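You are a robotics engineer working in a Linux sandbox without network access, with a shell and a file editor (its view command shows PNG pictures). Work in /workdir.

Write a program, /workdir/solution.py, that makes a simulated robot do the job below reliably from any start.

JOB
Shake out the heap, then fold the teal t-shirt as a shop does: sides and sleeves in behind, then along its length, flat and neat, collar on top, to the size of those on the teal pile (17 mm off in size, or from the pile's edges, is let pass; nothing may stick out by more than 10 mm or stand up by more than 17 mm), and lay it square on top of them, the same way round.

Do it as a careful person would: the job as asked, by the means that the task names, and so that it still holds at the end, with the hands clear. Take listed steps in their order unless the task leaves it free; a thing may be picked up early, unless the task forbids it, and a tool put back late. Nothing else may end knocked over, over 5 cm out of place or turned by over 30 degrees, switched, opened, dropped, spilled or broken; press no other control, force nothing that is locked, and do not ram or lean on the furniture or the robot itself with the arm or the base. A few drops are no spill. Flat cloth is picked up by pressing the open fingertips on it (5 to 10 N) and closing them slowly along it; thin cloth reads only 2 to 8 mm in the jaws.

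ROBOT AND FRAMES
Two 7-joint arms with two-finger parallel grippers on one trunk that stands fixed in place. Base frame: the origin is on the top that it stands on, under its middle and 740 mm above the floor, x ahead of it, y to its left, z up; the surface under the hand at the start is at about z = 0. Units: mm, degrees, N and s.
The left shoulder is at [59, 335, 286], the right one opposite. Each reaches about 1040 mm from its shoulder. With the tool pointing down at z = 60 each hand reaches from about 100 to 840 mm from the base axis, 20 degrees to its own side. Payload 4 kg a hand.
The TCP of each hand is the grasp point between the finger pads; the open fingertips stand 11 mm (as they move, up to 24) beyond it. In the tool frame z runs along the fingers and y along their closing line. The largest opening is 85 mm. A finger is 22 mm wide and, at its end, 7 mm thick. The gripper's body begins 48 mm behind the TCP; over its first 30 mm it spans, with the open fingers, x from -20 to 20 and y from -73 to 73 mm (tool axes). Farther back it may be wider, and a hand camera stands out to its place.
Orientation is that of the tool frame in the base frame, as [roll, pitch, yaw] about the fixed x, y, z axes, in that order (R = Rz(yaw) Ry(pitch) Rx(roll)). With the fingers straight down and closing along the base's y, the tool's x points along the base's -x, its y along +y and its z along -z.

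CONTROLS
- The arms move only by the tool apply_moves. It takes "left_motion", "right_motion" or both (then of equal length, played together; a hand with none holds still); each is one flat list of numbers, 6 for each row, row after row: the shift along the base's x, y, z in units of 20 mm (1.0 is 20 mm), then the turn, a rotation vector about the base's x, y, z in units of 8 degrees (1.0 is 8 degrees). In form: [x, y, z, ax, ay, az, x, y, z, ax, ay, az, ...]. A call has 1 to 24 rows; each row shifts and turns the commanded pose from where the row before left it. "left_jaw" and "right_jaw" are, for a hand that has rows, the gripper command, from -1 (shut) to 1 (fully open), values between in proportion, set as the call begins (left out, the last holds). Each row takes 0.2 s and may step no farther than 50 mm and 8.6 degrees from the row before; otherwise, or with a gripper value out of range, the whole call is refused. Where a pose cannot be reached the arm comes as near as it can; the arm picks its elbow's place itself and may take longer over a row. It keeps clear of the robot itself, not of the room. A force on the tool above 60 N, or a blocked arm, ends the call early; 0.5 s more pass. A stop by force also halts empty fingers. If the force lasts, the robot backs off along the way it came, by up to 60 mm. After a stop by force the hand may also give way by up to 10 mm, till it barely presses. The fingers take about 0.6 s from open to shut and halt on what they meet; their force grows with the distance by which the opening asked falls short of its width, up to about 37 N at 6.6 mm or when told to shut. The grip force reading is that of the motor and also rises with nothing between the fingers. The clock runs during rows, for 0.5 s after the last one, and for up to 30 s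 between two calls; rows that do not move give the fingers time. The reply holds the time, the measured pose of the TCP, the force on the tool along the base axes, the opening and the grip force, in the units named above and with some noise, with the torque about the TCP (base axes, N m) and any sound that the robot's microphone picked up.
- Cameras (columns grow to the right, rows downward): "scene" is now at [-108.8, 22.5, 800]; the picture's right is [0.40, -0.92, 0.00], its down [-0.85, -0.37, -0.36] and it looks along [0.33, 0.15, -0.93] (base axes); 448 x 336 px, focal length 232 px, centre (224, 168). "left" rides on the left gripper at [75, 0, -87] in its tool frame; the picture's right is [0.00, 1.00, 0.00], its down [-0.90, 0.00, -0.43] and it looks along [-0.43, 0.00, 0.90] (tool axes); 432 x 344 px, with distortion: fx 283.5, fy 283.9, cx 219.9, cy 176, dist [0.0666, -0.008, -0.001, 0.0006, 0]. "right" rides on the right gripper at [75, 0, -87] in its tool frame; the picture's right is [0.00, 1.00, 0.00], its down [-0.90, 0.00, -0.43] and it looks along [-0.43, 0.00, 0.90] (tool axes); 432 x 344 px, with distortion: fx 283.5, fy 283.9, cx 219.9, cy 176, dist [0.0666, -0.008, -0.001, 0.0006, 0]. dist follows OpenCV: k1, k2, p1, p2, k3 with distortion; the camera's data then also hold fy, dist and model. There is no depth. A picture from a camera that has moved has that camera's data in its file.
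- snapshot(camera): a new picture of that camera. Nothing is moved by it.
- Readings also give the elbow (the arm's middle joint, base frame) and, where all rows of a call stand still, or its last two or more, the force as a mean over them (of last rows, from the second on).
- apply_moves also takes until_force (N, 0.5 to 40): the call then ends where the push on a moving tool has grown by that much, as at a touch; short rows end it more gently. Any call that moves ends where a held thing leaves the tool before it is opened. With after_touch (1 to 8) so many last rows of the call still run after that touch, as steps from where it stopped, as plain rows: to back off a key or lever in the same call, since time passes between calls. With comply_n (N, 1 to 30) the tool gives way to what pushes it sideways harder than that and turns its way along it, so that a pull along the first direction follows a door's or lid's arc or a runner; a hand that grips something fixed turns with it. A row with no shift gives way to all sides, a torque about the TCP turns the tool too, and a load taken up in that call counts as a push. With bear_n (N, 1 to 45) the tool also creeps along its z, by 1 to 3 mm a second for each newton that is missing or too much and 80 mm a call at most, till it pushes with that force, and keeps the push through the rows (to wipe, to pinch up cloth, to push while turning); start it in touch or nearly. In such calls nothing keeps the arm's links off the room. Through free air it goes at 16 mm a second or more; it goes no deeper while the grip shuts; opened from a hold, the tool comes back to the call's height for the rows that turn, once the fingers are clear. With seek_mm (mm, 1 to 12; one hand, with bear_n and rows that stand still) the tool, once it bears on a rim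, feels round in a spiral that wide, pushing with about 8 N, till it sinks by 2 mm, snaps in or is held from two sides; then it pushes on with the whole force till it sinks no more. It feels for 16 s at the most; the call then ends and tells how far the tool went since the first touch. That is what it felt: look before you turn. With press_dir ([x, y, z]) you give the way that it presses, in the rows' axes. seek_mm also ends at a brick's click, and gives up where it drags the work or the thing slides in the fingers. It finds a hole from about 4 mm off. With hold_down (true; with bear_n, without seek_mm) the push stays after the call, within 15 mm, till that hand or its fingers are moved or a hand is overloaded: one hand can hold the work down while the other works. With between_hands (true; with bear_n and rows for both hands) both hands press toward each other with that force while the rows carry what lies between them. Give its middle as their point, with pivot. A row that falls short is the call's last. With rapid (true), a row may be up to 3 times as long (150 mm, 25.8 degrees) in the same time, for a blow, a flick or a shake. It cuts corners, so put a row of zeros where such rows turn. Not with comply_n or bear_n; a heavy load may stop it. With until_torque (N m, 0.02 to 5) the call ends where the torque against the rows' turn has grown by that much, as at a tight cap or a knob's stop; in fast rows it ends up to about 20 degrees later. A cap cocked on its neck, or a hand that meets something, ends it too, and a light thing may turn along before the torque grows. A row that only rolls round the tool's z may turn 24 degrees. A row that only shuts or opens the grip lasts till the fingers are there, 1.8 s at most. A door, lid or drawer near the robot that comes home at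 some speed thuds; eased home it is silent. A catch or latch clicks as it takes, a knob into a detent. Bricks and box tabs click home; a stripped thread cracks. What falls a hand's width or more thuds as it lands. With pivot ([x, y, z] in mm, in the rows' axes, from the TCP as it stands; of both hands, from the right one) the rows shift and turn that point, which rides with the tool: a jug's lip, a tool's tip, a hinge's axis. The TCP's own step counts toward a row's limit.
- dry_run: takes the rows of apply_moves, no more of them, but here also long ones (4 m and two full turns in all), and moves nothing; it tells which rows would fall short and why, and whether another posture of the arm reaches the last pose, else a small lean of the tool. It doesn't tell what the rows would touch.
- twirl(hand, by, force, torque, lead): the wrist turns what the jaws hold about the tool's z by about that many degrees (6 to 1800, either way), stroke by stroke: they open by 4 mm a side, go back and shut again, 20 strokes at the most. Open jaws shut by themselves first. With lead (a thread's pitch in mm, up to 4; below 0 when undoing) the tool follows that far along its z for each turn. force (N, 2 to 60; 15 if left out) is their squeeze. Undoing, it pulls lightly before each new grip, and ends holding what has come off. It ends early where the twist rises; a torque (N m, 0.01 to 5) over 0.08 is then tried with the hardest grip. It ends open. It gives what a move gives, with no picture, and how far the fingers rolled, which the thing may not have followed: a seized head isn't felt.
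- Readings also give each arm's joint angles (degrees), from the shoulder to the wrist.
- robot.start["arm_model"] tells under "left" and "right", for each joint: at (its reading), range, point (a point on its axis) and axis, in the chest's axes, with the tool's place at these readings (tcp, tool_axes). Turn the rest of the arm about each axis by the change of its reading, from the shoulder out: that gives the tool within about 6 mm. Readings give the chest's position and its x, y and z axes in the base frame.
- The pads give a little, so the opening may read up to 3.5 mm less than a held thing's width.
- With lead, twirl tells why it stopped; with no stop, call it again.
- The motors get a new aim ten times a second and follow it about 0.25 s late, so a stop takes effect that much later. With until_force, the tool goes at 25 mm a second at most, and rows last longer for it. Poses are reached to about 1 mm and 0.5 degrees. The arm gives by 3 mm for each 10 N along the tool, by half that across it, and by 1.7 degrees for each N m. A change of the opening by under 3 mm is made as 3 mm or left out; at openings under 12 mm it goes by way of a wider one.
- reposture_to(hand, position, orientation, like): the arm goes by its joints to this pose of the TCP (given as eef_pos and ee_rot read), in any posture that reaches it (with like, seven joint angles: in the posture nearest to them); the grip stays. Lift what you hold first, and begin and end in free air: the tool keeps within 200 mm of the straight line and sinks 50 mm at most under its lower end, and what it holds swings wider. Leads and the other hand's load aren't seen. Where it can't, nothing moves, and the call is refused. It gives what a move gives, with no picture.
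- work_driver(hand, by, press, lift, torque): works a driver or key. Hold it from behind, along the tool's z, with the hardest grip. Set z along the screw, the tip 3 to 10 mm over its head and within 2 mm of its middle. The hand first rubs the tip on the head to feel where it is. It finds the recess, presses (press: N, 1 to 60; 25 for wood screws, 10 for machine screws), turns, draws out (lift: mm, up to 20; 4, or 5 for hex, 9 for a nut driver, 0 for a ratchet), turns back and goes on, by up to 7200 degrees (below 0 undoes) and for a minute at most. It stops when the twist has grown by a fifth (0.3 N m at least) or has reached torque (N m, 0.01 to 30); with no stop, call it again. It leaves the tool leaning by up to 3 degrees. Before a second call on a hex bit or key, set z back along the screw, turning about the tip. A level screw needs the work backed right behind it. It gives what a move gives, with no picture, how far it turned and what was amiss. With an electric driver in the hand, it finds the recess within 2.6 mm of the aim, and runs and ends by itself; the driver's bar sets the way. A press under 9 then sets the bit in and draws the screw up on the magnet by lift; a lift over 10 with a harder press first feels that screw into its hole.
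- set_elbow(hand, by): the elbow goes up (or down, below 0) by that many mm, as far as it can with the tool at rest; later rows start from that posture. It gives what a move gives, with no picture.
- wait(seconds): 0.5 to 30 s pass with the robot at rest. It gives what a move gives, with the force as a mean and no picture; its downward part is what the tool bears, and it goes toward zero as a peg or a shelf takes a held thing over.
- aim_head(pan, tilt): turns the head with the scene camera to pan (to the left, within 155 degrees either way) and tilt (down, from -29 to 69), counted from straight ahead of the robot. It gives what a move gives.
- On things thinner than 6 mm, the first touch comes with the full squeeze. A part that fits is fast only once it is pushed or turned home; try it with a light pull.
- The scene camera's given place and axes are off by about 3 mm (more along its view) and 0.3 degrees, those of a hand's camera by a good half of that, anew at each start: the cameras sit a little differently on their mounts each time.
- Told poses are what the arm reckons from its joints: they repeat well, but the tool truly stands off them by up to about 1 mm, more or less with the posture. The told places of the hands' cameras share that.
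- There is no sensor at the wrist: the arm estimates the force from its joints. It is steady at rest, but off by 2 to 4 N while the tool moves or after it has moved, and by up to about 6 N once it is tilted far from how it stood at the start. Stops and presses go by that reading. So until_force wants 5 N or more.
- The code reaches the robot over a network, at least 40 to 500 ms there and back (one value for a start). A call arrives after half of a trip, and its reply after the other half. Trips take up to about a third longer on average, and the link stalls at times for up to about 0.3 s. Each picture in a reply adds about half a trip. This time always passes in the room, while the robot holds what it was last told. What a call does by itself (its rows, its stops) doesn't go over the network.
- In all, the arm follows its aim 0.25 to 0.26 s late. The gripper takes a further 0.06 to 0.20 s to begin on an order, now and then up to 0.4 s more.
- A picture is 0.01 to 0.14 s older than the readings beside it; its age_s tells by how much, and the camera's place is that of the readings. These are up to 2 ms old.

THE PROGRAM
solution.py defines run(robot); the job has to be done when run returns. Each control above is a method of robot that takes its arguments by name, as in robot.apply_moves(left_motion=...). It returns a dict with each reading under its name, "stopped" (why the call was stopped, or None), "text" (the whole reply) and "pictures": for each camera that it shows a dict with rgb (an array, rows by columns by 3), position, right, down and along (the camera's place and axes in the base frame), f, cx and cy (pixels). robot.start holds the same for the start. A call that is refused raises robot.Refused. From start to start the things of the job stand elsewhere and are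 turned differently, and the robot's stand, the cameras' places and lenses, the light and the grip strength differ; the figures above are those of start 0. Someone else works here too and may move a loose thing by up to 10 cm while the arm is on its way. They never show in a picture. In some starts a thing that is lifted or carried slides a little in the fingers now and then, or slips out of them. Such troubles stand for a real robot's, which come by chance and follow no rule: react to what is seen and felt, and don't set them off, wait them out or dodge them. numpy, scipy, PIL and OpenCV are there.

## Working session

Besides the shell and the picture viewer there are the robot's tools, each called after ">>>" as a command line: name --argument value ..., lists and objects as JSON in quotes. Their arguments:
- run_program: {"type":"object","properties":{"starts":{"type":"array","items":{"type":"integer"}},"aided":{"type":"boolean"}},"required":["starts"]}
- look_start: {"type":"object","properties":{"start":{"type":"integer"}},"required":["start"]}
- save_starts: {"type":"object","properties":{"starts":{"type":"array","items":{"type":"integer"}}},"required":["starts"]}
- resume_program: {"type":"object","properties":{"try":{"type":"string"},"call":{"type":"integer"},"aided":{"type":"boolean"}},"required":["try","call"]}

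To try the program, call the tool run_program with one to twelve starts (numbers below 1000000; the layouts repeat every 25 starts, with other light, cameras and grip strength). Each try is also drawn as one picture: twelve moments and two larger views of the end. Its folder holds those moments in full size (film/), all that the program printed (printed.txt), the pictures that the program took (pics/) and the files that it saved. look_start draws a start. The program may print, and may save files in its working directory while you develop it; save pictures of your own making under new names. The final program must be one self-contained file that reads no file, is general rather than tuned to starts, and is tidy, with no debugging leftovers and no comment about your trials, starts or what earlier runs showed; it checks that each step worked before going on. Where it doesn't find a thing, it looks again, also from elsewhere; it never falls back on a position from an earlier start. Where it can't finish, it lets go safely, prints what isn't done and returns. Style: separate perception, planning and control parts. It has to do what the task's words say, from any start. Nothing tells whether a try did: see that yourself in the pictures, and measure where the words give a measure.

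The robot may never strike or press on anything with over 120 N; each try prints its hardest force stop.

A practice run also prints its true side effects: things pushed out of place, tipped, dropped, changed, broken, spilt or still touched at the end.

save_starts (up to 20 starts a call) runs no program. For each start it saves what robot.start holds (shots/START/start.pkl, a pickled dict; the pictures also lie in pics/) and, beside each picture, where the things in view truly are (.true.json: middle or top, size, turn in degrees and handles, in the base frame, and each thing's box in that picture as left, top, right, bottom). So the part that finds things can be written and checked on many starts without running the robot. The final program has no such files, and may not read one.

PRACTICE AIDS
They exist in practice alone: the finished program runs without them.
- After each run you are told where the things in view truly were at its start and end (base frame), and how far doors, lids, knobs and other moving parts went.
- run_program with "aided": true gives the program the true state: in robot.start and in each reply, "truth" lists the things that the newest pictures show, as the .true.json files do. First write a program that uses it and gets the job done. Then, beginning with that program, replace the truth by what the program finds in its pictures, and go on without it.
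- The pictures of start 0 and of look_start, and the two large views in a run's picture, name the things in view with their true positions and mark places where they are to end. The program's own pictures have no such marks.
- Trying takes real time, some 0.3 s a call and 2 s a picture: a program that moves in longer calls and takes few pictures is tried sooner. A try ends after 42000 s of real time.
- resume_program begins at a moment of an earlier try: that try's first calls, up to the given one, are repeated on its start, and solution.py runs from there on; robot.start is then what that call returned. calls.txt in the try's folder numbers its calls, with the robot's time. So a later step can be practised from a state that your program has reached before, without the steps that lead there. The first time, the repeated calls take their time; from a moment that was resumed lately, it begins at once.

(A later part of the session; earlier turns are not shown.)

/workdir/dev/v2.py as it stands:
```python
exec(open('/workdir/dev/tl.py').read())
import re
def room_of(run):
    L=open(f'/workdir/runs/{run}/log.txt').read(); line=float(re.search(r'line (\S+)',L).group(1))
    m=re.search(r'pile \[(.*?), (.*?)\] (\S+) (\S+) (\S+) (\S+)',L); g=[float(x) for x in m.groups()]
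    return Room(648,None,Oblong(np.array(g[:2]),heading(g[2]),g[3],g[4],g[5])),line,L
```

```bash
cd /workdir; cat dev/src/e_job.py; cat dev/hook.py dev/e0.py dev/build.sh
```

```text
class Job:
    """The steps of the job, each followed by a look at what it has done."""

    def __init__(self, robot):
        self.arms = Arms(robot)
        self.room = None
        self.line = 0.0
        self.shirt = None
        self.misses = 0
        self.slack = 1.0
        self.undone = "the shirt is not shaken out, folded or on the pile"

    def do(self):
        self.find_heap(self.survey())
        for tries_left in reversed(range(3)):
            self.slack = 1.0 if tries_left else 1.6
            try:
                self.undone = "the shirt is not spread, folded or on the pile"
                flat = self.spread()
                self.undone = "the shirt is not folded or on the pile"
                up = self.fold(flat)
                self.undone = "the folded shirt is not on the pile"
                self.stack(up)
                break
            except Setback as trouble:
                if not tries_left:
                    raise
                print(f"Beginning again: {trouble}.")
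                self.let_go()
                self.find_heap(self.look_round())
        self.undone = "the shirt does not lie square on the pile"
        self.finish()

    def check(self, off, allowed, what):
        if abs(off) > allowed * self.slack:
            raise Setback(f"{what} by {abs(off):.0f} mm")

    def insist(self, step, *arguments):
        """Does a step that begins with a pinch; after a new look if the pinch has missed."""
        self.misses = 0
        while True:
            try:
                return step(*arguments)
            except Missed:
                self.misses += 1
                if self.misses > 2:
                    raise
                self.look_at_work()

    # Looking

    def look(self, places, height, **options):
        for hand in HANDS:
            if hand not in places:
                self.arms.rest(hand)
        return self.arms.look_from(camera_poses(places, height, self.room, **options))

    def look_round(self):
        for hand in HANDS:
            self.arms.straighten(hand)
        return [view for left, right in (((380, 250), (380, -280)), ((300, 560), (330, 20)))
                for view in self.look({"left": left, "right": right}, 560)]

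    def survey(self):
        views = self.look_round()
        self.room = Room(wall_distance(views) or 640.0, clutter(views), self.find_pile(views))
        self.line = work_line(self.room)
        return views

    def find_pile(self, views):
        for place in ((170, 640), (200, 150), (450, 650), (450, -200), None):
            prints = [(distance(view.place[:2], xy), xy) for view in views for drops in view.print_drops()
                      for xy in view.at_height(drops[1:2], 50.0)]
            if prints:
                return self.measure_pile(min(prints, key=lambda found: found[0])[1], views)
            if place:
                views = self.look({"left" if place[1] > 200 else "right": place}, 520)
        raise Setback("the pile is not to be seen")

    def measure_pile(self, near, earlier):
        over = self.look({"left": near}, 440, towards=near)
        views = over + earlier
        for aside in ((130, 0), (60, 120), (60, -120)):
            views += self.look({"left": near + aside}, 440, towards=near)
            drops = raised_print(views)
            if drops is not None:
                return pile_in(over[0], drops)
        raise Setback("the pile cannot be measured")

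    def look_at_pile(self):
        """Measures the pile's place anew, in case it has been moved."""
        for aside in ((0, 0), (0, 0), (90, 0), (60, 90)):
            before = self.room.pile
            view, = self.look({"left": before.middle + aside}, 440, towards=before.middle)
            drops = print_near(view, before.middle, before.top)
            if drops is not None:
                self.room.pile = pile_in(view, drops)
                if distance(before.middle, self.room.pile.middle) < 25.0:
                    return
        raise Setback("the pile is no longer to be seen")

    def find_heap(self, views):
        def footprint(views):
            return loose_teal(teal_footprint([beside_pile(view, self.room.pile) for view in views])[0], self.room)

        middle = MAP_XY[footprint(views)].mean(axis=0)
        hand = "right" if middle[0] < 330 or middle[1] < 0 else "left"
        self.shirt = footprint([view for aside in ((100, -70), (110, 90), (-30, 80), (-30, -100))
                                for view in self.look({hand: middle + aside}, 440, towards=middle)])

    def look_at_work(self, z=4.0):
        views = self.look({hand: (360.0, self.line + SIDE[hand] * 110) for hand in HANDS}, 500,
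                          yaws={hand: SIDE[hand] * 90.0 for hand in HANDS})
        teal, _ = teal_from_above([beside_pile(view, self.room.pile) for view in views], z)
        self.shirt = loose_teal(teal, self.room)
        return views

    # Taking and letting go

    def pinch(self, poses, opening, over=90.0, least=0.8):
        """Takes up cloth at these poses, in which the open fingertips would touch what it lies on."""
        arms, room = self.arms, self.room
        arms.travel(reaching({hand: shifted(p, z=over + 110.0) for hand, p in poses.items()}, room, opening), opening)
        for hand in poses:
            arms.straighten(hand)
        if not self.misses and has_moved(self.shirt, [arms.view(hand) for hand in poses]):
            raise Missed("the shirt has been moved")
        arms.travel(reaching({hand: shifted(p, z=over) for hand, p in poses.items()}, room, opening))
        empty = poses
        for _ in range(2):
            arms.press(empty)
            arms.set_jaws(empty, 0.0)
            empty = {hand: p for hand, p in empty.items() if arms.width(hand) < least}
            if not empty:
                return
            arms.set_jaws(empty, opening + 10.0, rows=2)
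        self.release(poses, opening)
        raise Missed("a pinch came up empty")

    def carry(self, wanted, **options):
        self.arms.go(ways_through(wanted, self.room), **options)
        self.arms.check_hold(wanted)

    def release(self, hands, opening, away=((0.0, 0.0, 45.0), (0.0, 0.0, 150.0))):
        arms = self.arms
        arms.set_jaws(hands, opening, rows=2)
        wanted = {hand: [shifted(arms.aim[hand], step[:2], step[2]) for step in away] for hand in hands}
        with suppress(Setback):
            arms.go(ways_through(wanted, self.room, opening), holding=False)

    def let_go(self):
        """Puts down on the work line whatever the hands hold, and takes them away."""
        arms = self.arms
        holding = [hand for hand in HANDS if arms.holds(hand)]
        for hand in HANDS:
            if hand not in holding:
                arms.rest(hand)
        if holding:
            middle = np.mean([arms.aim[hand][:3] for hand in holding], axis=0)
            if middle[2] > 90.0:
                steps = [(*middle[:2], 400.0), (470.0, self.line, 400.0), (400.0, self.line, 250.0), (270.0, self.line, 70.0)]
                arms.move(ways_through({hand: [arms.aim[hand] + np.r_[step - middle, 0, 0, 0] for step in steps]
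                                        for hand in holding}, self.room))
            self.release(holding, HEAP_OPENING)
        for hand in holding:
            arms.rest(hand)

    def pat(self, hand, spots, closing, z, yaw=None, opening=50.0, depth=0.0):
        """Presses the open fingertips down to this height at each spot; with a depth, to where they first feel the cloth."""
        arms, poses = self.arms, []
        for spot in spots:
            poses.append(pinch_poses({hand: Pinch(spot, closing, 0.5, z=z, yaw=yaw)}, opening, self.room)[0][hand])
            yaw = poses[-1][3]
        arms.rest(OTHER[hand])
        arms.travel(reaching({hand: shifted(poses[0], z=155.0)}, self.room, opening), opening)
        arms.straighten(hand)
        lower = arms.feel(hand, poses[0], depth) if depth else 0.0
        way = [shifted(p, z=dz - lower) for p in poses for dz in (55.0, 14.0, 0.0, 0.0, 45.0)]
        arms.go({hand: way + [shifted(way[-1], z=60.0)]}, holding=False, step=48.0)

    # Shaking out

    def spread(self):
        """Shakes the shirt out till it lies flat on its front, with its hem to the wall."""
        self.insist(self.open_heap)
        for _ in range(6):
            views = self.look_at_work()
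            flat = flat_in(self.shirt)
            if flat and not any(view.print_drops() for view in views):
                return flat
            corners = far_corners(self.shirt)
            self.insist(self.spread_by_hem if 255.0 < distance(*corners.values()) < 335.0 else self.open_heap)
        raise Setback("the shirt does not come to lie flat")

    def level(self, points, half, yaws):
        """Wanted ways for both hands, either side of the work line, through these (x, z)."""
        return {hand: [pose((x, self.line + SIDE[hand] * half), z, yaws[hand]) for x, z in points] for hand in HANDS}

    def hang(self, x, z):
        """Lifts what the hands hold and brings it square over the work line."""
        arms = self.arms
        across = arms.aim["left"][:2] - arms.aim["right"][:2]
        yaws = {hand: arms.aim[hand][3] + wrap(90.0 - bearing(across)) for hand in HANDS}
        half = np.linalg.norm(across) / 2 - 2.0
        top = self.level([(x, z)], half, yaws)
        up = {hand: shifted(p, z=90.0) for hand, p in arms.aim.items()}
        self.carry({hand: [up[hand], (up[hand] + top[hand][0]) / 2] + top[hand] for hand in HANDS})
        return half, yaws

    def draw_taut(self, x, z, yaws):
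        arms = self.arms
        arms.move(ways_through(self.level([(x, z)], 240.0, yaws), self.room), step=20.0, until_force=6.0)
        arms.check_hold(HANDS)
        return distance(arms.position("left"), arms.position("right")) / 2 - 6.0

    def shake(self, x, z, half, yaws):
        top = ways_through(self.level([(x, z + 50.0)], half, yaws), self.room)
        self.arms.go({hand: [shifted(top[hand][0], z=dz) for dz in (0, -110, -110, 0, 0, -110, -110, -50)]
                      for hand in HANDS}, step=140.0, rapid=True)

    def open_heap(self):
        """Shakes the shirt by two far ends and draws it out over the table."""
        self.pinch(farthest_grips(self.shirt, self.room), HEAP_OPENING, over=140.0)
        _, yaws = self.hang(380, 440)
        half = self.draw_taut(380, 440, yaws)
        self.shake(380, 440, half, yaws)
        far = self.room.wall - 118.0
        self.carry(self.level([(far, 400), (far - 10, 330), (far - 140, 220), (far - 270, 100)], half - 15, yaws), step=40)
        self.release(HANDS, HEAP_OPENING)

    def spread_by_hem(self):
        """Shakes the shirt by the corners of its hem and draws it out flat."""
        corners = far_corners(self.shirt)
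        across = unit(corners["left"] - corners["right"])
        out = -left_of(across)
        pinches = {hand: Pinch(corners[hand] - 13 * out - 16 * SIDE[hand] * across, out, yaw=SIDE[hand] * 270.0) for hand in HANDS}
        self.pinch(pinch_poses(pinches, 28.0, self.room)[0], 28.0)
        half, yaws = self.hang(330, 530)
        self.shake(330, 530, half, yaws)
        far = self.room.wall - 92.0
        self.carry(self.level([(250, 495), (175, 462), (160, 425), (250, 335), (400, 180), (far - 30, 55), (far, 32)], half, yaws), step=40)
        self.release(HANDS, 36.0)

    # Folding

    def fold(self, flat):
        """Folds both sides in and then the hem up; tells which way the collar points."""
        pile = self.room.pile
        wanted = np.poly1d([7.0 / 300.0, pile.width / 2 - 3.5])
        first = side_of("left", flat.up)

        self.insist(self.fold_side, flat, "left", wanted - 8.0)
        self.look_at_work(5.0)
        flat = flat.followed(self.shirt, -first)
        over = flat.edge_line(first, 30.0, flat.length - 70.0) - wanted
        self.check(over(flat.length / 2), 22.0, "the first side's crease is off")

        self.insist(self.fold_side, flat, "right", lambda s: wanted(s) - 4.0 - np.clip(over(s), -7.0, 7.0))
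        self.look_at_work(8.0)
        strip = spread_in(self.shirt, flat.up)
        self.check(2 * strip.half - pile.width, 22.0, "the width is off")
        for hand in HANDS:
            spots = [(42, 62), (140, 66), (240, 70), (335, 66), (310, 30)]
            self.pat(hand, [strip.point(s, side_of(hand, strip.up) * t) for s, t in spots], strip.up, 9.0, SIDE[hand] * 270.0)

        self.look_at_work(8.0)
        self.insist(lambda: self.turn_over(length_fold(spread_in(self.shirt, strip.up), pile.length), 30.0))
        self.look_at_work(12.0)
        folded = folded_in(self.shirt, strip.up)
        self.check(folded.length - pile.length, 24.0, "the length is off")
        self.check(sticking_out(self.shirt, folded), 20.0, "a part sticks out")
        self.pat("right", [folded.point(*spot) for spot in ((55, -45), (55, 45), (15, 45), (15, -45))], left_of(folded.up), 15.0, -180.0)
        return folded.up

    def fold_side(self, flat, hand, crease):
        if self.misses:
            flat = spread_in(self.shirt, flat.up) if hand == "left" else flat.followed(self.shirt, side_of(hand, flat.up))
        self.turn_over(side_fold(flat, hand, crease), 32.0)

    def turn_over(self, parts, opening):
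        self.pinch(pinch_poses({hand: part.pinch for hand, part in parts.items()}, opening, self.room)[0], opening)
        self.carry({hand: part.way_from(self.arms.aim[hand]) for hand, part in parts.items()}, step=35)
        back = leaning(parts["left"].lean).apply([0.0, 0.0, 45.0])
        self.release(parts, 26.0, [back, back + [0.0, 0.0, 110.0]])

    # Stacking

    def stack(self, up):
        self.look_at_pile()
        self.look_at_work(12.0)
        self.insist(self.lay_on_pile, up)

    def lay_on_pile(self, up):
        """Takes the folded shirt, which lies on its front, by its foot and turns it over on to the pile."""
        arms, room, folded = self.arms, self.room, folded_in(self.shirt, up)
        grips, _ = pinch_poses(foot_pinches(folded, self.shirt, 12.0 + 4.0 * self.misses), 50.0, room)
        bites = {hand: folded.local(along_fingers(p, BITE)[:2]) * [1, -1] + [16.0, 0.0] for hand, p in grips.items()}
        laying = laying_ways(room.pile, folded.length, bites, room)
        lifting = {hand: [shifted(p, along * folded.up, z) for along, z in ((20, 55), (60, 120), (130, 200), (130, 295))]
                   for hand, p in grips.items()}
        lifting = ways_through(lifting, room)
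        across = ways_through(swing({hand: lifting[hand][-1] for hand in HANDS}, {hand: laying[hand][0] for hand in HANDS}), room)

        self.pinch(grips, 50.0, least=3.5)
        arms.go({hand: lifting[hand] + across[hand] + laying[hand][:1] for hand in HANDS}, step=40)
        arms.check_hold(HANDS)
        arms.go({hand: way[1:] for hand, way in laying.items()}, step=25)
        arms.check_hold(HANDS)
        self.release(HANDS, 34.0, [np.r_[ahead * room.pile.up, z] for ahead, z in ((-8, 40), (20, 100), (60, 170))])
        arms.move({hand: laying[hand][:1] + across[hand][::-1] for hand in HANDS}, step=80.0, rapid=True)

    def finish(self):
        """Pats the shirt on the pile flat and looks how it lies."""
        pile = self.room.pile
        spots = [(15, 45), (55, 45), (55, -45), (15, -45), (-35, -45), (-85, -45), (-85, 45), (-35, 45)]
        self.pat("left", [pile.point(*spot) for spot in spots], left_of(pile.up), pile.top + 40.0, opening=44.0, depth=30.0)
        views = [view for aside in ((0, 0), (110, -70), (110, 70), (200, 0))
                 for view in self.look({"left": pile.middle + aside}, 400, towards=pile.middle)]
        self.arms.rest("left")
        drops = raised_print(views)
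        if drops is None or drops[:, 2].mean() < pile.top + 12.0:
            raise Setback("its print is not on top")
        self.check(overhang(views[0], pile), 19.0, "it hangs over")


def run(robot):
    job = Job(robot)
    try:
        job.do()
    except (Setback, robot.Refused) as trouble:
        print(f"Not done: {job.undone} ({trouble}).")
        try:
            job.let_go()
        except (Setback, robot.Refused) as trouble:
            print(f"The hands could not be taken clear ({trouble}).")
    else:
        print("Done: the shirt lies folded on the pile.")


# ---- development hooks ----
import os, sys, time, pickle, traceback
def which(): return int(os.getcwd().split('start')[-1].split('_')[0])
class DEV: n=0; shots=0; truth=[]; tee=None; log=None; pile=None; tag=''; after=''; count={}
def log(*a):
    if DEV.log is None: DEV.log=open('log.txt','a',buffering=1)
    print(*[np.round(x,1).tolist() if isinstance(x,np.ndarray) else round(float(x),2) if isinstance(x,float) else x for x in a],file=DEV.log)
_call=Arms.call
def _logged(s,name,**k):
    t=time.time(); rep=_call(s,name,**k); DEV.n+=1; L=s.state
    if rep.get('truth'):
        DEV.truth=rep['truth']
        for q in DEV.truth:
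            if q['name']=='teal t-shirt': DEV.tee=q
    if name=='snapshot':
        cam=k['camera']
        pickle.dump({'pic':rep['pictures'][cam],'cam':cam,'truth':rep.get('truth'),'state':{a:v for a,v in L.items() if a not in('pictures','text')}},open(f'snap_{DEV.shots:03d}_{cam}{DEV.tag}.pkl','wb'))
        q=DEV.tee if rep.get('truth') else None
        log(f'   [{DEV.n}] snap{DEV.shots}',cam,DEV.tag,*([] if not q else [np.array(q['own_corners']+[q['neck']]).astype(int).tolist(),'top',q['top_z'],'open',q['lies_open']])); DEV.shots+=1
    elif name=='dry_run':
        if 'short' in rep['text']: log(f'   [{DEV.n}] dry',rep['text'][:170])
    else:
        f=lambda h:f"{np.round(L[h+'_eef_pos']).astype(int).tolist()} F{np.round(L[h+'_force']).astype(int).tolist()} w{L[h+'_grip_width']} q{[int(L[h+'_joint angles'][i]) for i in (0,1,2,6)]}"
        extra=[l[:200] for l in rep.get('text','').split('\n') if not l.startswith(('time','left_','right_','chest','head','left joints','right joints','pictures'))]
        log(f"[{DEV.n}] t={L['time']:.1f} r={time.time()-t:.0f} L{f('left')} | R{f('right')}",*([] if name=='apply_moves' else [name]),*(['  !',extra] if extra else []))
    return rep
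Arms.call=_logged
def spy(owner,name,before=None,after=None):
    f=getattr(owner,name) if owner else globals()[name]
    def g(*a,**k):
        if before: before(*a,**k)
        try: r=f(*a,**k)
        except Setback as e: log('SETBACK in',name,':',str(e)); raise
        if after: after(r,*a,**k)
        return r
    setattr(owner,name,g) if owner else globals().__setitem__(name,g)
def tagged(t): return lambda *a,**k: setattr(DEV,'tag',t(*a) if callable(t) else t)
def then(t): return lambda *a,**k: setattr(DEV,'after',t(*a) if callable(t) else t)
obl=lambda p:(p.middle,round(bearing(p.up),1),float(p.width),float(p.length),float(p.top))
spy(Job,'survey',None,lambda r,j:log('pile',*obl(j.room.pile),'wall',j.room.wall,'line',j.line))
spy(Job,'find_heap',tagged('_heap'))
spy(Job,'look_at_work',tagged(lambda *a:DEV.after))
spy(Job,'look_at_pile',tagged('_pile'),lambda r,j:log('pile2',*obl(j.room.pile)))
spy(Job,'pinch',tagged('_hover'),lambda r,j,poses,*a,**k:log('pinched',*poses.values(),[j.arms.width(h) for h in poses]))
spy(Job,'open_heap',None,then('_lay1'))
spy(Job,'spread_by_hem',None,then('_lay2'))
spy(Job,'draw_taut',None,lambda r,*a:log('span',2*r))
spy(Job,'fold_side',None,then(lambda r,j,f,h,c:'_side1' if h=='left' else '_side2'))
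spy(None,'length_fold',lambda s,l:log('strip',s.hem,bearing(s.up),s.length,s.half),then('_fold'))
spy(Job,'pat',None,lambda *a,**k:setattr(DEV,'after',{'_side2':'_sidepat','_fold':'_foldpat'}.get(DEV.after,DEV.after)))
spy(Job,'finish',tagged('_pat'))
spy(Job,'let_go',lambda j:log('LETGO'))
spy(Job,'check',lambda j,off,allowed,what:log('check',what,float(off)))
spy(None,'flat_in',None,lambda f,s:log('flat',*([f.hem,bearing(f.up),f.length,f.half] if f else ['no',distance(*far_corners(s).values())])))
spy(None,'folded_in',None,lambda o,*a:log('folded',*obl(o)))
spy(None,'pile_in',None,lambda o,*a:log('onpile',*obl(o)))
spy(None,'has_moved',None,lambda r,*a:r and log('MOVED'))
spy(None,'laying_ways',None,lambda r,p,l,b,room:log('laying',*b.values(),*[w[-1] for w in r.values()]))
spy(Arms,'feel',None,lambda r,*a:log('felt',float(r)))
_run=run
def run(robot):
    try: (main if 'main' in globals() else _run)(robot)
    except Exception: log(traceback.format_exc()); print('failed',traceback.format_exc()[-100:])

#!/bin/bash
cd /workdir; if [ -n "$1" ]; then cat dev/src/*.py dev/hook.py "$@" > solution.py; else cat dev/src/*.py > solution.py; fi; python3 -c "import solution" && date
```

```bash
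cd /workdir; cat dev/w1.py; cat dev/w2.py; cat dev/v3.py; ls runs/018_start39 runs/018_start39/film; python3 dev/w1.py 018
```

```text
"""End views against the true pile: python3 dev/w1.py RUNNO [starts]"""
exec(open('/workdir/dev/v2.py').read())
import os
TRUE=pickle.load(open('/workdir/dev/truepiles.pkl','rb')) if os.path.exists('/workdir/dev/truepiles.pkl') else {}
def runs_of(args):
    return [f'{args[0]}_start{s}' for s in args[1:]] or sorted([r.split('/')[-1] for r in glob.glob(f'/workdir/runs/{args[0]}_start*')],key=lambda r:int(r.split('start')[1]))
def tagged(run,tag,last=None):
    fs=sorted(glob.glob(f'/workdir/runs/{run}/snap_*.pkl')); sel=[i for i,f in enumerate(fs) if f.endswith(tag+'.pkl')]
    return load(run,sel[-last:] if last else sel)
def true_pile(run):
    k=int(run.split('start')[1])%25
    if k not in TRUE:
        for f in sorted(glob.glob(f'/workdir/runs/{run}/snap_*.pkl'))[:8]:
            for t in pickle.load(open(f,'rb'))['truth'] or []:
                if t['name']=='folded teal t-shirt' and t['centre'][2]>45: TRUE[k]=(t['centre'][0],t['centre'][1],t['yaw']+90)
        pickle.dump(TRUE,open('/workdir/dev/truepiles.pkl','wb'))
    if k not in TRUE: p=room_of(run)[0].pile; return Oblong(p.middle,p.up,189,229,62)
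    x,y,a=TRUE[k]; return Oblong(np.array([x,y],float),heading(a),189,229,62)
def upright(vs,P,mm,z,label):
    c=Canvas(vs,P.middle,200,200,mm,z); c.box(P,(255,0,0)); n=c.im.shape[0]
    im=cv2.warpAffine(c.im,cv2.getRotationMatrix2D((n/2,n/2),-bearing(P.up),1),(n,n)); a,b=int(50/mm),int(70/mm)
    im=im[a:-a,b:-b].copy(); cv2.putText(im,label,(3,12),0,.45,(255,0,0),1); return im
if __name__=='__main__':
    ims=[]
    for run in runs_of(sys.argv[1:]):
        vs=tagged(run,'_pat',4)
        if not vs: print(run,'no end'); continue
        P=true_pile(run); L=open(f'/workdir/runs/{run}/log.txt').read()
        t=[t for t in vs[0].truth or [] if t['name']=='teal t-shirt']; s=''
        if t:
            t=t[0]; f=lambda k:'%d,%d'%tuple(P.local(np.array(k[:2]))); s='z%d c %s n %s box %s hem %s'%(t['top_z'],f(t['centre']),f(t['neck']),' '.join(map(f,t['corners'])),' '.join(map(f,t['own_corners'][:2])))
        g=lambda p:(re.findall(p,L) or ['-'])[-1]
        print(run[9:],s,'| fold',g(r'folded \[.*?\] \S+ (\S+ \S+)'),'w',g(r'pinched .* (\[[\d.]+, [\d.]+\])\n'),'felt',g(r'felt (\S+)'),'over',g(r'hangs over (\S+)\n'))
        ims.append(upright(vs[:1],P,1.2,80,run[9:]))
    sheet(ims,6)
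"""Work views: python3 dev/w2.py RUNNO tags starts..."""
exec(open('/workdir/dev/w1.py').read().split("if __name__")[0])
ims=[]; tags=sys.argv[2].split(','); n=0
for run in runs_of(sys.argv[1:2]+sys.argv[3:]):
    room,line,L=room_of(run); fs=sorted(glob.glob(f'/workdir/runs/{run}/snap_*.pkl'))
    sel=[i for i,f in enumerate(fs) if f[:-4].split('_')[-1] in tags and 'left' in f and i+1<len(fs) and 'right' in fs[i+1]]
    for i in sel:
        vs=load(run,[i,i+1]); tag=vs[0].name.split('_')[-1]; small=tag.startswith('fold')
        if all(t.startswith('fold') for t in tags): c=Canvas(vs,(285,line),150,130,1.2,20,run[9:]+tag)
        elif all(t.startswith(('fold','side')) and t!='side1' for t in tags): c=Canvas(vs,(375,line),240,135,1.7,10,run[9:]+tag)
        else: c=Canvas(vs,(365,line),275,275,2.4,5,run[9:]+tag)
        for t in vs[0].truth or []:
            if t['name']=='teal t-shirt':
                for k in t['own_corners'][2:]: c.dot(k,(255,255,0))
                for k in t['own_corners'][:2]: c.dot(k,(0,0,255))
        ims.append(c.im)
sheet(ims,int(os.environ.get('C',1500//ims[0].shape[1])))
exec(open('/workdir/dev/v2.py').read())
import os
def end_view(run,mm=1.2,tag='_end'):
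    room,line,L=room_of(run); vs=[v for v in load(run) if v.name.endswith(tag)]
    if not vs: return None
    p=room.pile; c=Canvas(vs[:1],p.middle,165,150,mm,80,run[4:])
    T=[t for t in vs[0].truth or [] if t['name']=='folded teal t-shirt' and t['centre'][2]>45]
    c.box(Oblong(p.middle,p.up,189,229,0),(255,0,0))
    h,q=stereo(vs,p.middle,165,150,30,125,mm,4.0)
    tee=[t for t in vs[0].truth or [] if t['name']=='teal t-shirt']
    if tee:
        for k in tee[0]['own_corners']: c.dot(k)
        cv2.putText(c.im,'top %d'%tee[0]['top_z'],(3,26),0,.4,(255,0,0),1)
    return c.im,colour(h,q,55,110)
if __name__=='__main__':
    ims=[]
    for r in sys.argv[1:]:
        e=end_view(r,tag=os.environ.get("TAG","_end"))
        if e: ims+=list(e)
    sheet(ims,6 if len(ims)>8 else 4)
runs/018_start39:
calls.txt
film
film.png
log.txt
pics
printed.txt
snap_000_left.pkl
snap_001_right.pkl
snap_002_left.pkl
snap_003_right.pkl
snap_004_left.pkl
snap_005_left.pkl
snap_006_right_heap.pkl
snap_007_right_heap.pkl
snap_008_right_heap.pkl
snap_009_right_heap.pkl
snap_010_left_hover.pkl
snap_011_right_hover.pkl
snap_012_left_lay1.pkl
snap_013_right_lay1.pkl
snap_014_left_hover.pkl
snap_015_right_hover.pkl
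snap_016_left_lay2.pkl
snap_017_right_lay2.pkl
snap_018_left_hover.pkl
snap_019_right_hover.pkl
snap_020_left_side1.pkl
snap_021_right_side1.pkl
snap_022_left_hover.pkl
snap_023_right_hover.pkl
snap_024_left_side2.pkl
snap_025_right_side2.pkl
snap_026_left_sidepat.pkl
snap_027_right_sidepat.pkl
snap_028_left_hover.pkl
snap_029_right_hover.pkl
snap_030_left_fold.pkl
snap_031_right_fold.pkl
snap_032_left_pile.pkl
snap_033_left_foldpat.pkl
snap_034_right_foldpat.pkl
snap_035_left_hover.pkl
snap_036_right_hover.pkl
snap_037_left_pat.pkl
snap_038_left_pat.pkl
snap_039_left_pat.pkl
snap_040_left_pat.pkl
solution.py

runs/018_start39/film:
00_0s.png
01_24s.png
02_48s.png
03_69s.png
04_99s.png
05_128s.png
06_160s.png
07_200s.png
08_254s.png
09_300s.png
10_375s.png
11_451s.png
25 z92 c -11,0 n 121,5 box -111,-91 117,-90 118,93 -125,82 hem 15,113 33,-54 | fold 193.0 232.0 w [5.5, 7.2] felt 24.0 over 14.55
26 z93 c -17,1 n 109,15 box -108,-90 112,-62 93,104 -117,83 hem 67,50 47,-30 | fold 187.0 223.5 w [8.0, 7.6] felt 28.0 over 13.74
28 z94 c -12,6 n 118,15 box -99,-88 117,-72 101,102 -111,92 hem 64,68 54,-24 | fold 190.0 222.0 w [7.5, 7.5] felt 24.0 over 13.45
29 z91 c -14,0 n 103,19 box 97,-77 90,98 -104,93 -112,-86 hem 88,22 73,-57 | fold 193.0 217.0 w [8.4, 7.6] felt 24.0 over 6.18
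30 z91 c -19,0 n 119,-4 box -117,-84 111,-94 106,83 -128,83 hem 21,35 45,-40 | fold 188.0 230.0 w [7.7, 6.8] felt 28.0 over 17.57
31 z92 c -21,3 n 112,3 box -125,-77 129,-48 96,103 -119,86 hem 48,54 47,-60 | fold 192.0 226.0 w [8.3, 7.7] felt 28.0 over 17.07
32 z96 c -19,8 n 112,32 box 111,-77 98,106 -135,80 -109,-87 hem 27,47 62,-58 | fold 195.0 230.5 w [8.3, 8.3] felt 20.0 over 14.73
33 z97 c -17,-5 n 121,0 box 114,-80 108,86 -114,80 -119,-89 hem 42,15 25,-52 | fold 192.0 233.0 w [7.2, 8.3] felt 24.0 over 13.6
35 z96 c -10,-1 n 121,-1 box 107,-99 120,75 -109,82 -114,-83 hem 43,47 47,-50 | fold 186.0 229.0 w [7.5, 6.4] felt 24.0 over 11.28
018_start37 no end
38 z96 c -32,1 n 103,-14 box -142,-68 89,-90 95,87 -117,94 hem 44,32 2,-42 | fold 192.0 232.0 w [7.2, 7.6] felt 30.0 over 36.87
39 z99 c -10,0 n 125,8 box -103,-91 121,-70 97,101 -109,86 hem 44,33 36,-15 | fold 183.0 220.0 w [6.6, 8.2] felt 28.0 over 22.47
```

View /tmp/m.png

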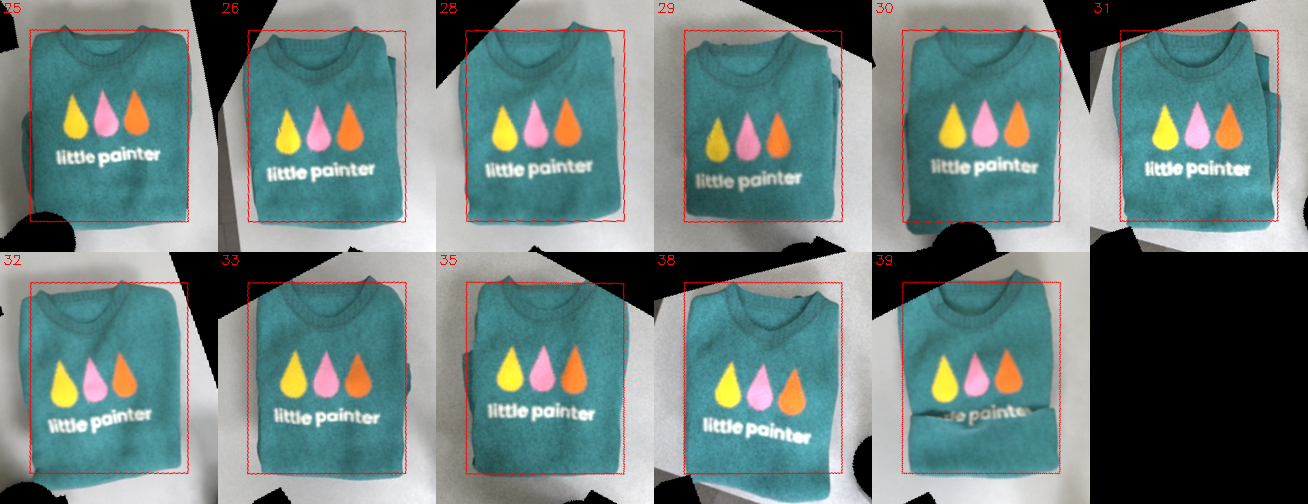

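```bash
cd /workdir; cat dev/show.py; python3 dev/show.py 1.0 4 018_start39:33,34,35,36,37,38,39,40; tail -42 runs/018_start39/log.txt | cut -c1-220
```

```text
import sys,glob,pickle,numpy as np
from PIL import Image,ImageDraw
# usage: show.py scale cols dir:sel dir:sel ...
sc=float(sys.argv[1]); c=int(sys.argv[2]); ims=[]
for a in sys.argv[3:]:
    d,_,sel=a.partition(':'); fs=sorted(glob.glob('/workdir/runs/'+d+'/snap_*.pkl'))
    if sel: fs=[fs[int(i)] for i in sel.split(',') if int(i)<len(fs)]
    for f in fs:
        a=pickle.load(open(f,'rb'))['pic']['rgb']; a=np.clip(a*(200/np.percentile(a,97)),0,255).astype(np.uint8)
        m=Image.fromarray(a); m=m.resize((int(m.width*sc),int(m.height*sc)),Image.LANCZOS)
        ImageDraw.Draw(m).text((4,4),d+' '+f.split('/')[-1][5:-4],fill=(255,0,0)); ims.append(m)
w,h=int(440*sc),int(344*sc); c=min(c,len(ims))
W=Image.new('RGB',(w*c,h*((len(ims)+c-1)//c)))
for i,m in enumerate(ims): W.paste(m,(w*(i%c),h*(i//c)))
W.save('/tmp/m.png')
[160] t=374.2 r=21 L[384, 192, 30] F[-1, 0, 7] w50.3 q[19, 34, 0, -106] | R[390, 62, 32] F[0, 1, -1] w49.9 q[30, 43, -14, 75]
[161] t=375.2 r=34 L[384, 192, 31] F[-1, 0, 7] w50.3 q[19, 34, 0, -106] | R[390, 63, 29] F[-2, 0, 9] w50.7 q[30, 44, -14, 75]
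[162] t=377.4 r=91 L[384, 192, 33] F[-2, 0, 9] w6.6 q[20, 33, 0, -107] | R[390, 64, 32] F[-2, 0, 12] w8.2 q[30, 44, -14, 75]
pinched [383.7, 192.3, 21.2, 272.8, 0.1, -3.0] [390.1, 62.1, 23.2, -87.2, -1.0, 21.0] [6.6, 8.2]
[163] t=383.7 r=239 L[432, 471, 305] F[-1, 0, 4] w5.9 q[-3, 13, 23, -83] | R[471, 349, 306] F[3, 0, -4] w6.2 q[53, 42, -2, 63]
[164] t=386.4 r=99 L[382, 636, 298] F[0, -1, 2] w5.9 q[-22, 20, 30, -67] | R[440, 519, 299] F[1, 0, -5] w6.2 q[67, 58, 5, 57]
[165] t=391.5 r=213 L[124, 600, 106] F[2, -2, 2] w5.9 q[-51, 17, 32, -23] | R[190, 488, 105] F[1, 1, -2] w6.2 q[76, 67, -1, 50]
[166] t=393.8 r=100 L[123, 601, 106] F[0, -1, 0] w33.9 q[-51, 18, 32, -23] | R[190, 489, 106] F[2, 1, -3] w34.3 q[76, 67, -1, 50]
[167] t=396.0 r=47 L[174, 633, 276] F[0, 0, 2] w33.9 q[-36, 4, 35, -48] | R[241, 521, 277] F[3, 1, -4] w34.3 q[71, 59, -3, 55]
[168] t=400.1 r=14 L[448, 231, 315] F[-2, 0, 3] w33.9 q[18, 12, 7, -105] | R[458, 101, 317] F[2, 1, -3] w34.3 q[37, 26, -1, 64]
[169] t=402.5 r=6 L[448, 232, 315] F[0, 1, 2] w33.9 q[17, 12, 7, -105] | R[339, -519, 380] F[0, 1, -1] w34.3 q[-1, 2, 35, 17]
[170] t=405.9 r=12 L[448, 232, 314] F[0, 1, 2] w33.9 q[17, 12, 7, -105] | R[340, -519, 380] F[0, 1, -1] w34.3 q[-32, 3, 1, 14] reposture_to
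[171] t=409.4 r=10 L[216, 637, 270] F[-1, 0, 4] w44.1 q[-69, 7, -6, 30] | R[340, -520, 380] F[1, 1, -1] w34.3 q[-32, 3, 1, 14]
[172] t=411.0 r=13 L[216, 636, 115] F[-2, 1, 3] w44.5 q[-67, 22, -4, 29] | R[340, -520, 380] F[1, 1, -1] w34.3 q[-32, 3, 1, 14]
[173] t=412.7 r=61 L[215, 636, 111] F[-1, 1, 1] w44.1 q[-67, 22, -4, 29] | R[340, -520, 380] F[1, 1, -1] w34.3 q[-32, 3, 1, 14]
[174] t=413.7 r=33 L[215, 636, 107] F[-1, 0, 3] w44.1 q[-67, 23, -4, 29] | R[340, -520, 380] F[1, 1, -1] w34.3 q[-32, 3, 1, 14]
[175] t=414.9 r=42 L[216, 636, 104] F[-2, 0, 3] w44.1 q[-67, 23, -4, 29] | R[340, -520, 380] F[1, 1, -1] w34.3 q[-32, 3, 1, 14]
[176] t=415.9 r=36 L[216, 636, 100] F[-2, 0, 4] w44.5 q[-67, 24, -4, 29] | R[340, -520, 380] F[1, 1, -1] w34.3 q[-32, 3, 1, 14]
[177] t=416.9 r=41 L[215, 636, 97] F[-2, 0, 4] w44.5 q[-67, 24, -4, 29] | R[340, -520, 380] F[1, 1, -1] w34.3 q[-32, 3, 1, 14]
[178] t=418.0 r=44 L[216, 636, 94] F[-1, -1, 8] w44.5 q[-67, 24, -4, 29] | R[340, -520, 380] F[1, 1, -1] w34.3 q[-32, 3, 1, 14]
[179] t=419.7 r=81 L[216, 636, 92] F[-1, -3, 14] w46.0 q[-66, 25, -4, 29] | R[340, -520, 380] F[1, 1, -1] w34.3 q[-32, 3, 1, 14]
felt 28.0
[180] t=420.9 r=49 L[216, 636, 102] F[-2, 0, 2] w43.7 q[-66, 23, -4, 29] | R[340, -520, 380] F[1, 1, -1] w34.3 q[-32, 3, 1, 14]   ! ['stopped in row 4 (left hand): the held thing left the tool; the commanded pose is now 
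[181] t=426.5 r=206 L[221, 533, 92] F[0, -1, 16] w44.9 q[-56, 17, -5, 16] | R[340, -520, 380] F[0, 1, -1] w34.3 q[-32, 3, 1, 14]
[182] t=431.6 r=129 L[173, 610, 192] F[-1, -1, 2] w44.1 q[-68, 8, 0, 37] | R[340, -520, 380] F[0, 0, -1] w34.3 q[-32, 3, 1, 14]
[183] t=433.0 r=3 L[200, 549, 296] F[-2, 1, 1] w85.0 q[-80, -17, -14, 11] | R[340, -520, 380] F[-1, 0, -1] w34.3 q[-32, 3, 1, 14]
   [184] snap37 left _pat [[251, 644, 67], [269, 597, 67], [269, 561, 83], [241, 631, 69], [333, 664, 61]] top 99.0 open 0.3
[185] t=435.4 r=4 L[200, 549, 296] F[-2, 0, 2] w85.0 q[-56, -17, 1, 0] | R[340, -520, 380] F[0, 1, -1] w34.3 q[-32, 3, 1, 14] reposture_to
[186] t=436.7 r=2 L[271, 507, 306] F[0, 1, 1] w85.0 q[-49, -9, -25, -16] | R[340, -520, 380] F[0, 1, -1] w34.3 q[-32, 3, 1, 14]
   [187] snap38 left _pat [[251, 644, 67], [269, 597, 67], [269, 561, 83], [241, 631, 69], [333, 664, 61]] top 99.0 open 0.3
[188] t=439.3 r=5 L[271, 507, 306] F[-1, -2, 2] w85.0 q[-21, -8, -1, -22] | R[340, -520, 380] F[-1, 1, -1] w34.3 q[-32, 3, 1, 14] reposture_to
[189] t=441.3 r=4 L[281, 604, 316] F[-2, 0, 2] w85.0 q[-33, 7, 15, -1] | R[340, -520, 380] F[-1, 1, -1] w34.3 q[-32, 3, 2, 14]
   [190] snap39 left _pat [[251, 644, 67], [269, 597, 67], [269, 561, 83], [241, 631, 69], [333, 664, 61]] top 99.0 open 0.3
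[191] t=444.1 r=6 L[280, 605, 316] F[-2, 0, 2] w85.0 q[-43, 7, 4, -3] | R[340, -520, 380] F[-1, 1, -1] w34.3 q[-32, 3, 1, 14] reposture_to
[192] t=446.0 r=4 L[345, 561, 324] F[-2, 1, 1] w85.0 q[-32, 13, -6, -12] | R[340, -520, 380] F[-1, 1, -1] w34.3 q[-32, 3, 1, 14]
   [193] snap40 left _pat [[251, 644, 67], [269, 597, 67], [269, 561, 83], [241, 631, 69], [333, 664, 61]] top 99.0 open 0.3
[194] t=448.6 r=6 L[340, 521, 379] F[-2, -2, 2] w85.0 q[-51, 4, -19, 12] | R[340, -520, 380] F[-1, 1, -1] w34.3 q[-32, 3, 1, 14]
[195] t=450.6 r=4 L[339, 520, 379] F[-2, -1, 2] w85.0 q[-41, 3, -8, 13] | R[340, -520, 380] F[-1, 1, -1] w34.3 q[-32, 3, 1, 14] reposture_to
check it hangs over 22.47
SETBACK in check : it hangs over by 22 mm
SETBACK in finish : it hangs over by 22 mm
LETGO
```

View /tmp/m.png

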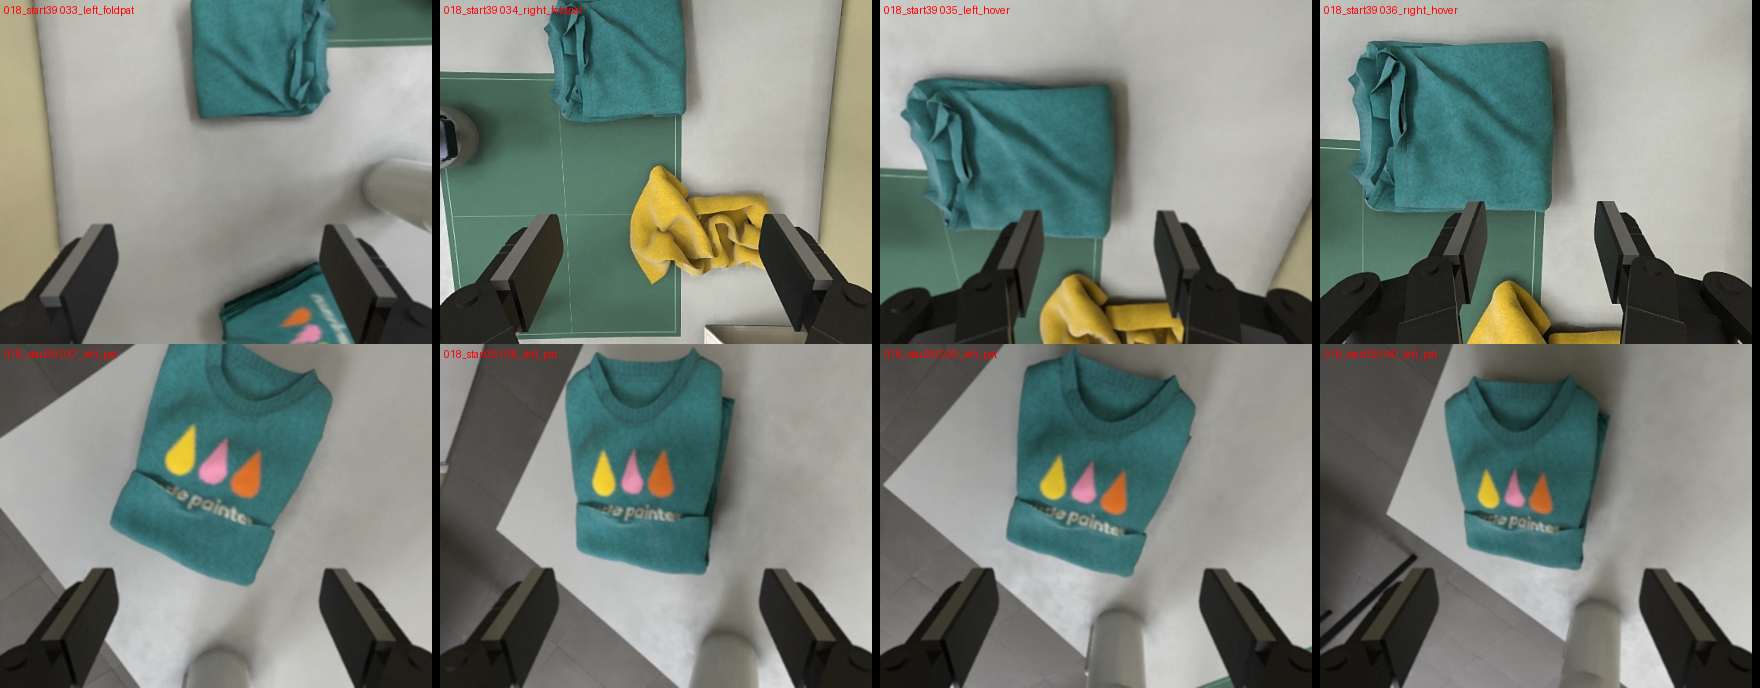

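```bash
cd /workdir; for s in 25 26 28 29 30 31 32 33 35 37 38 39; do echo -n "$s: "; grep -E "^(flat|strip|folded|pile \[)" runs/018_start$s/log.txt | cut -c1-100 | tr '\n' '|'; echo; done; C=6 python3 dev/w2.py 018 lay2
```

```text
25: pile [258.4, 286.2] 18.3 184.0 225.5 47.8 wall 646.0 line -75.0|flat no 306.12|flat [570.0, -77.0] 180.0 421.93 159.0|strip [584.0, -79.6] -180.0 427.94 93.0|folded [283.4, -80.0] 179.9 193.0 232.0 20.0|folded [283.9, -78.6] 179.9 193.0 232.0 20.0|
26: pile [228.8, 574.9] -5.7 180.0 220.0 54.79 wall 650.0 line 75.0|flat no 289.67|flat [566.0, 75.0] 180.0 417.3 159.0|strip [578.1, 71.6] -179.45 420.6 90.02|folded [279.7, 67.8] -179.2 187.0 222.5 20.0|folded [278.9, 67.8] -178.3 187.0 223.5 20.0|
28: pile [265.5, 586.7] 5.5 181.0 222.5 53.32 wall 650.0 line 125.0|flat no 292.12|flat [576.3, 129.3] 179.21 432.69 157.04|strip [586.9, 121.4] 178.07 437.86 91.09|folded [271.8, 127.1] -177.9 192.0 221.5 20.0|folded [271.5, 127.4] -177.5 190.0 222.0 20.0|
29: pile [292.1, 353.5] -7.6 179.0 218.5 51.92 wall 644.0 line 0.0|flat no 305.33|flat [568.1, 0.0] 180.0 424.01 160.0|strip [583.0, -2.2] -177.48 434.29 92.16|folded [269.6, -13.4] -179.1 194.0 216.0 20.0|folded [271.1, -12.9] 180.0 193.0 217.0 20.0|
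30: pile [251.6, 319.5] 5.6 178.0 218.0 55.6 wall 646.0 line -15.0|flat no 284.8|flat [577.9, -17.8] 177.7 420.02 156.13|strip [586.6, -19.5] 177.3 423.6 90.48|folded [284.8, -7.5] 178.4 188.0 229.0 20.0|folded [284.6, -7.1] 178.4 188.0 230.0 20.0|
31: pile [133.6, 561.0] 16.5 180.0 221.5 54.94 wall 650.0 line 75.0|flat no 293.79|flat [582.4, 74.0] 177.42 438.68 161.24|strip [585.4, 62.0] 174.81 435.13 92.07|folded [273.0, 86.6] 177.3 194.0 224.5 20.0|folded [274.8, 86.7] 178.8 192.0 226.0 20.0|
32: pile [236.2, 170.5] -11.2 182.0 222.0 49.07 wall 644.0 line -175.0|flat no 300.66|flat [575.0, -176.8] 176.77 429.49 162.34|strip [585.1, -182.6] 175.89 428.49 94.2|folded [279.7, -162.2] 173.6 194.0 230.0 20.0|folded [279.2, -162.0] 173.3 195.0 230.5 20.0|
33: pile [247.8, 517.2] -12.0 180.0 220.5 53.15 wall 644.0 line 75.0|flat no 293.13|flat [567.9, 77.3] -179.33 423.18 160.03|strip [578.8, 77.5] -177.62 426.58 92.05|folded [277.9, 67.7] -179.4 191.0 234.5 20.0|folded [278.1, 67.6] -179.4 192.0 233.0 20.0|
35: pile [291.9, 276.0] -22.9 181.0 222.0 53.04 wall 648.0 line -70.0|flat no 291.71|flat [574.5, -69.6] 179.01 427.07 160.24|strip [587.6, -80.2] 178.7 430.62 90.06|folded [282.4, -73.7] 178.0 184.0 230.5 20.0|folded [281.4, -72.2] 177.5 186.0 229.0 20.0|
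37: pile [288.2, 313.9] -11.5 180.0 221.0 55.68 wall 640.0 line -20.0|flat no 285.91|flat no 301.65|flat no 298.51|flat no 290.55|flat no 300.22|flat no 306.4|flat no 315.42|
38: pile [121.6, 546.3] 19.6 178.0 219.5 58.22 wall 648.0 line 75.0|flat no 278.85|flat [565.8, 73.4] -179.42 413.46 158.02|strip [578.8, 73.9] -177.91 421.95 92.12|folded [282.0, 65.7] -179.1 192.0 230.0 20.0|folded [283.4, 65.4] -178.1 192.0 232.0 20.0|
39: pile [226.3, 589.4] 31.5 180.0 222.0 53.62 wall 648.0 line 125.0|flat no 288.64|flat [576.0, 124.7] -179.36 412.55 155.03|strip [587.2, 127.2] -179.15 419.97 90.02|folded [291.1, 122.3] -177.7 183.5 219.5 20.0|folded [290.0, 122.2] -177.2 183.0 220.0 20.0|
```

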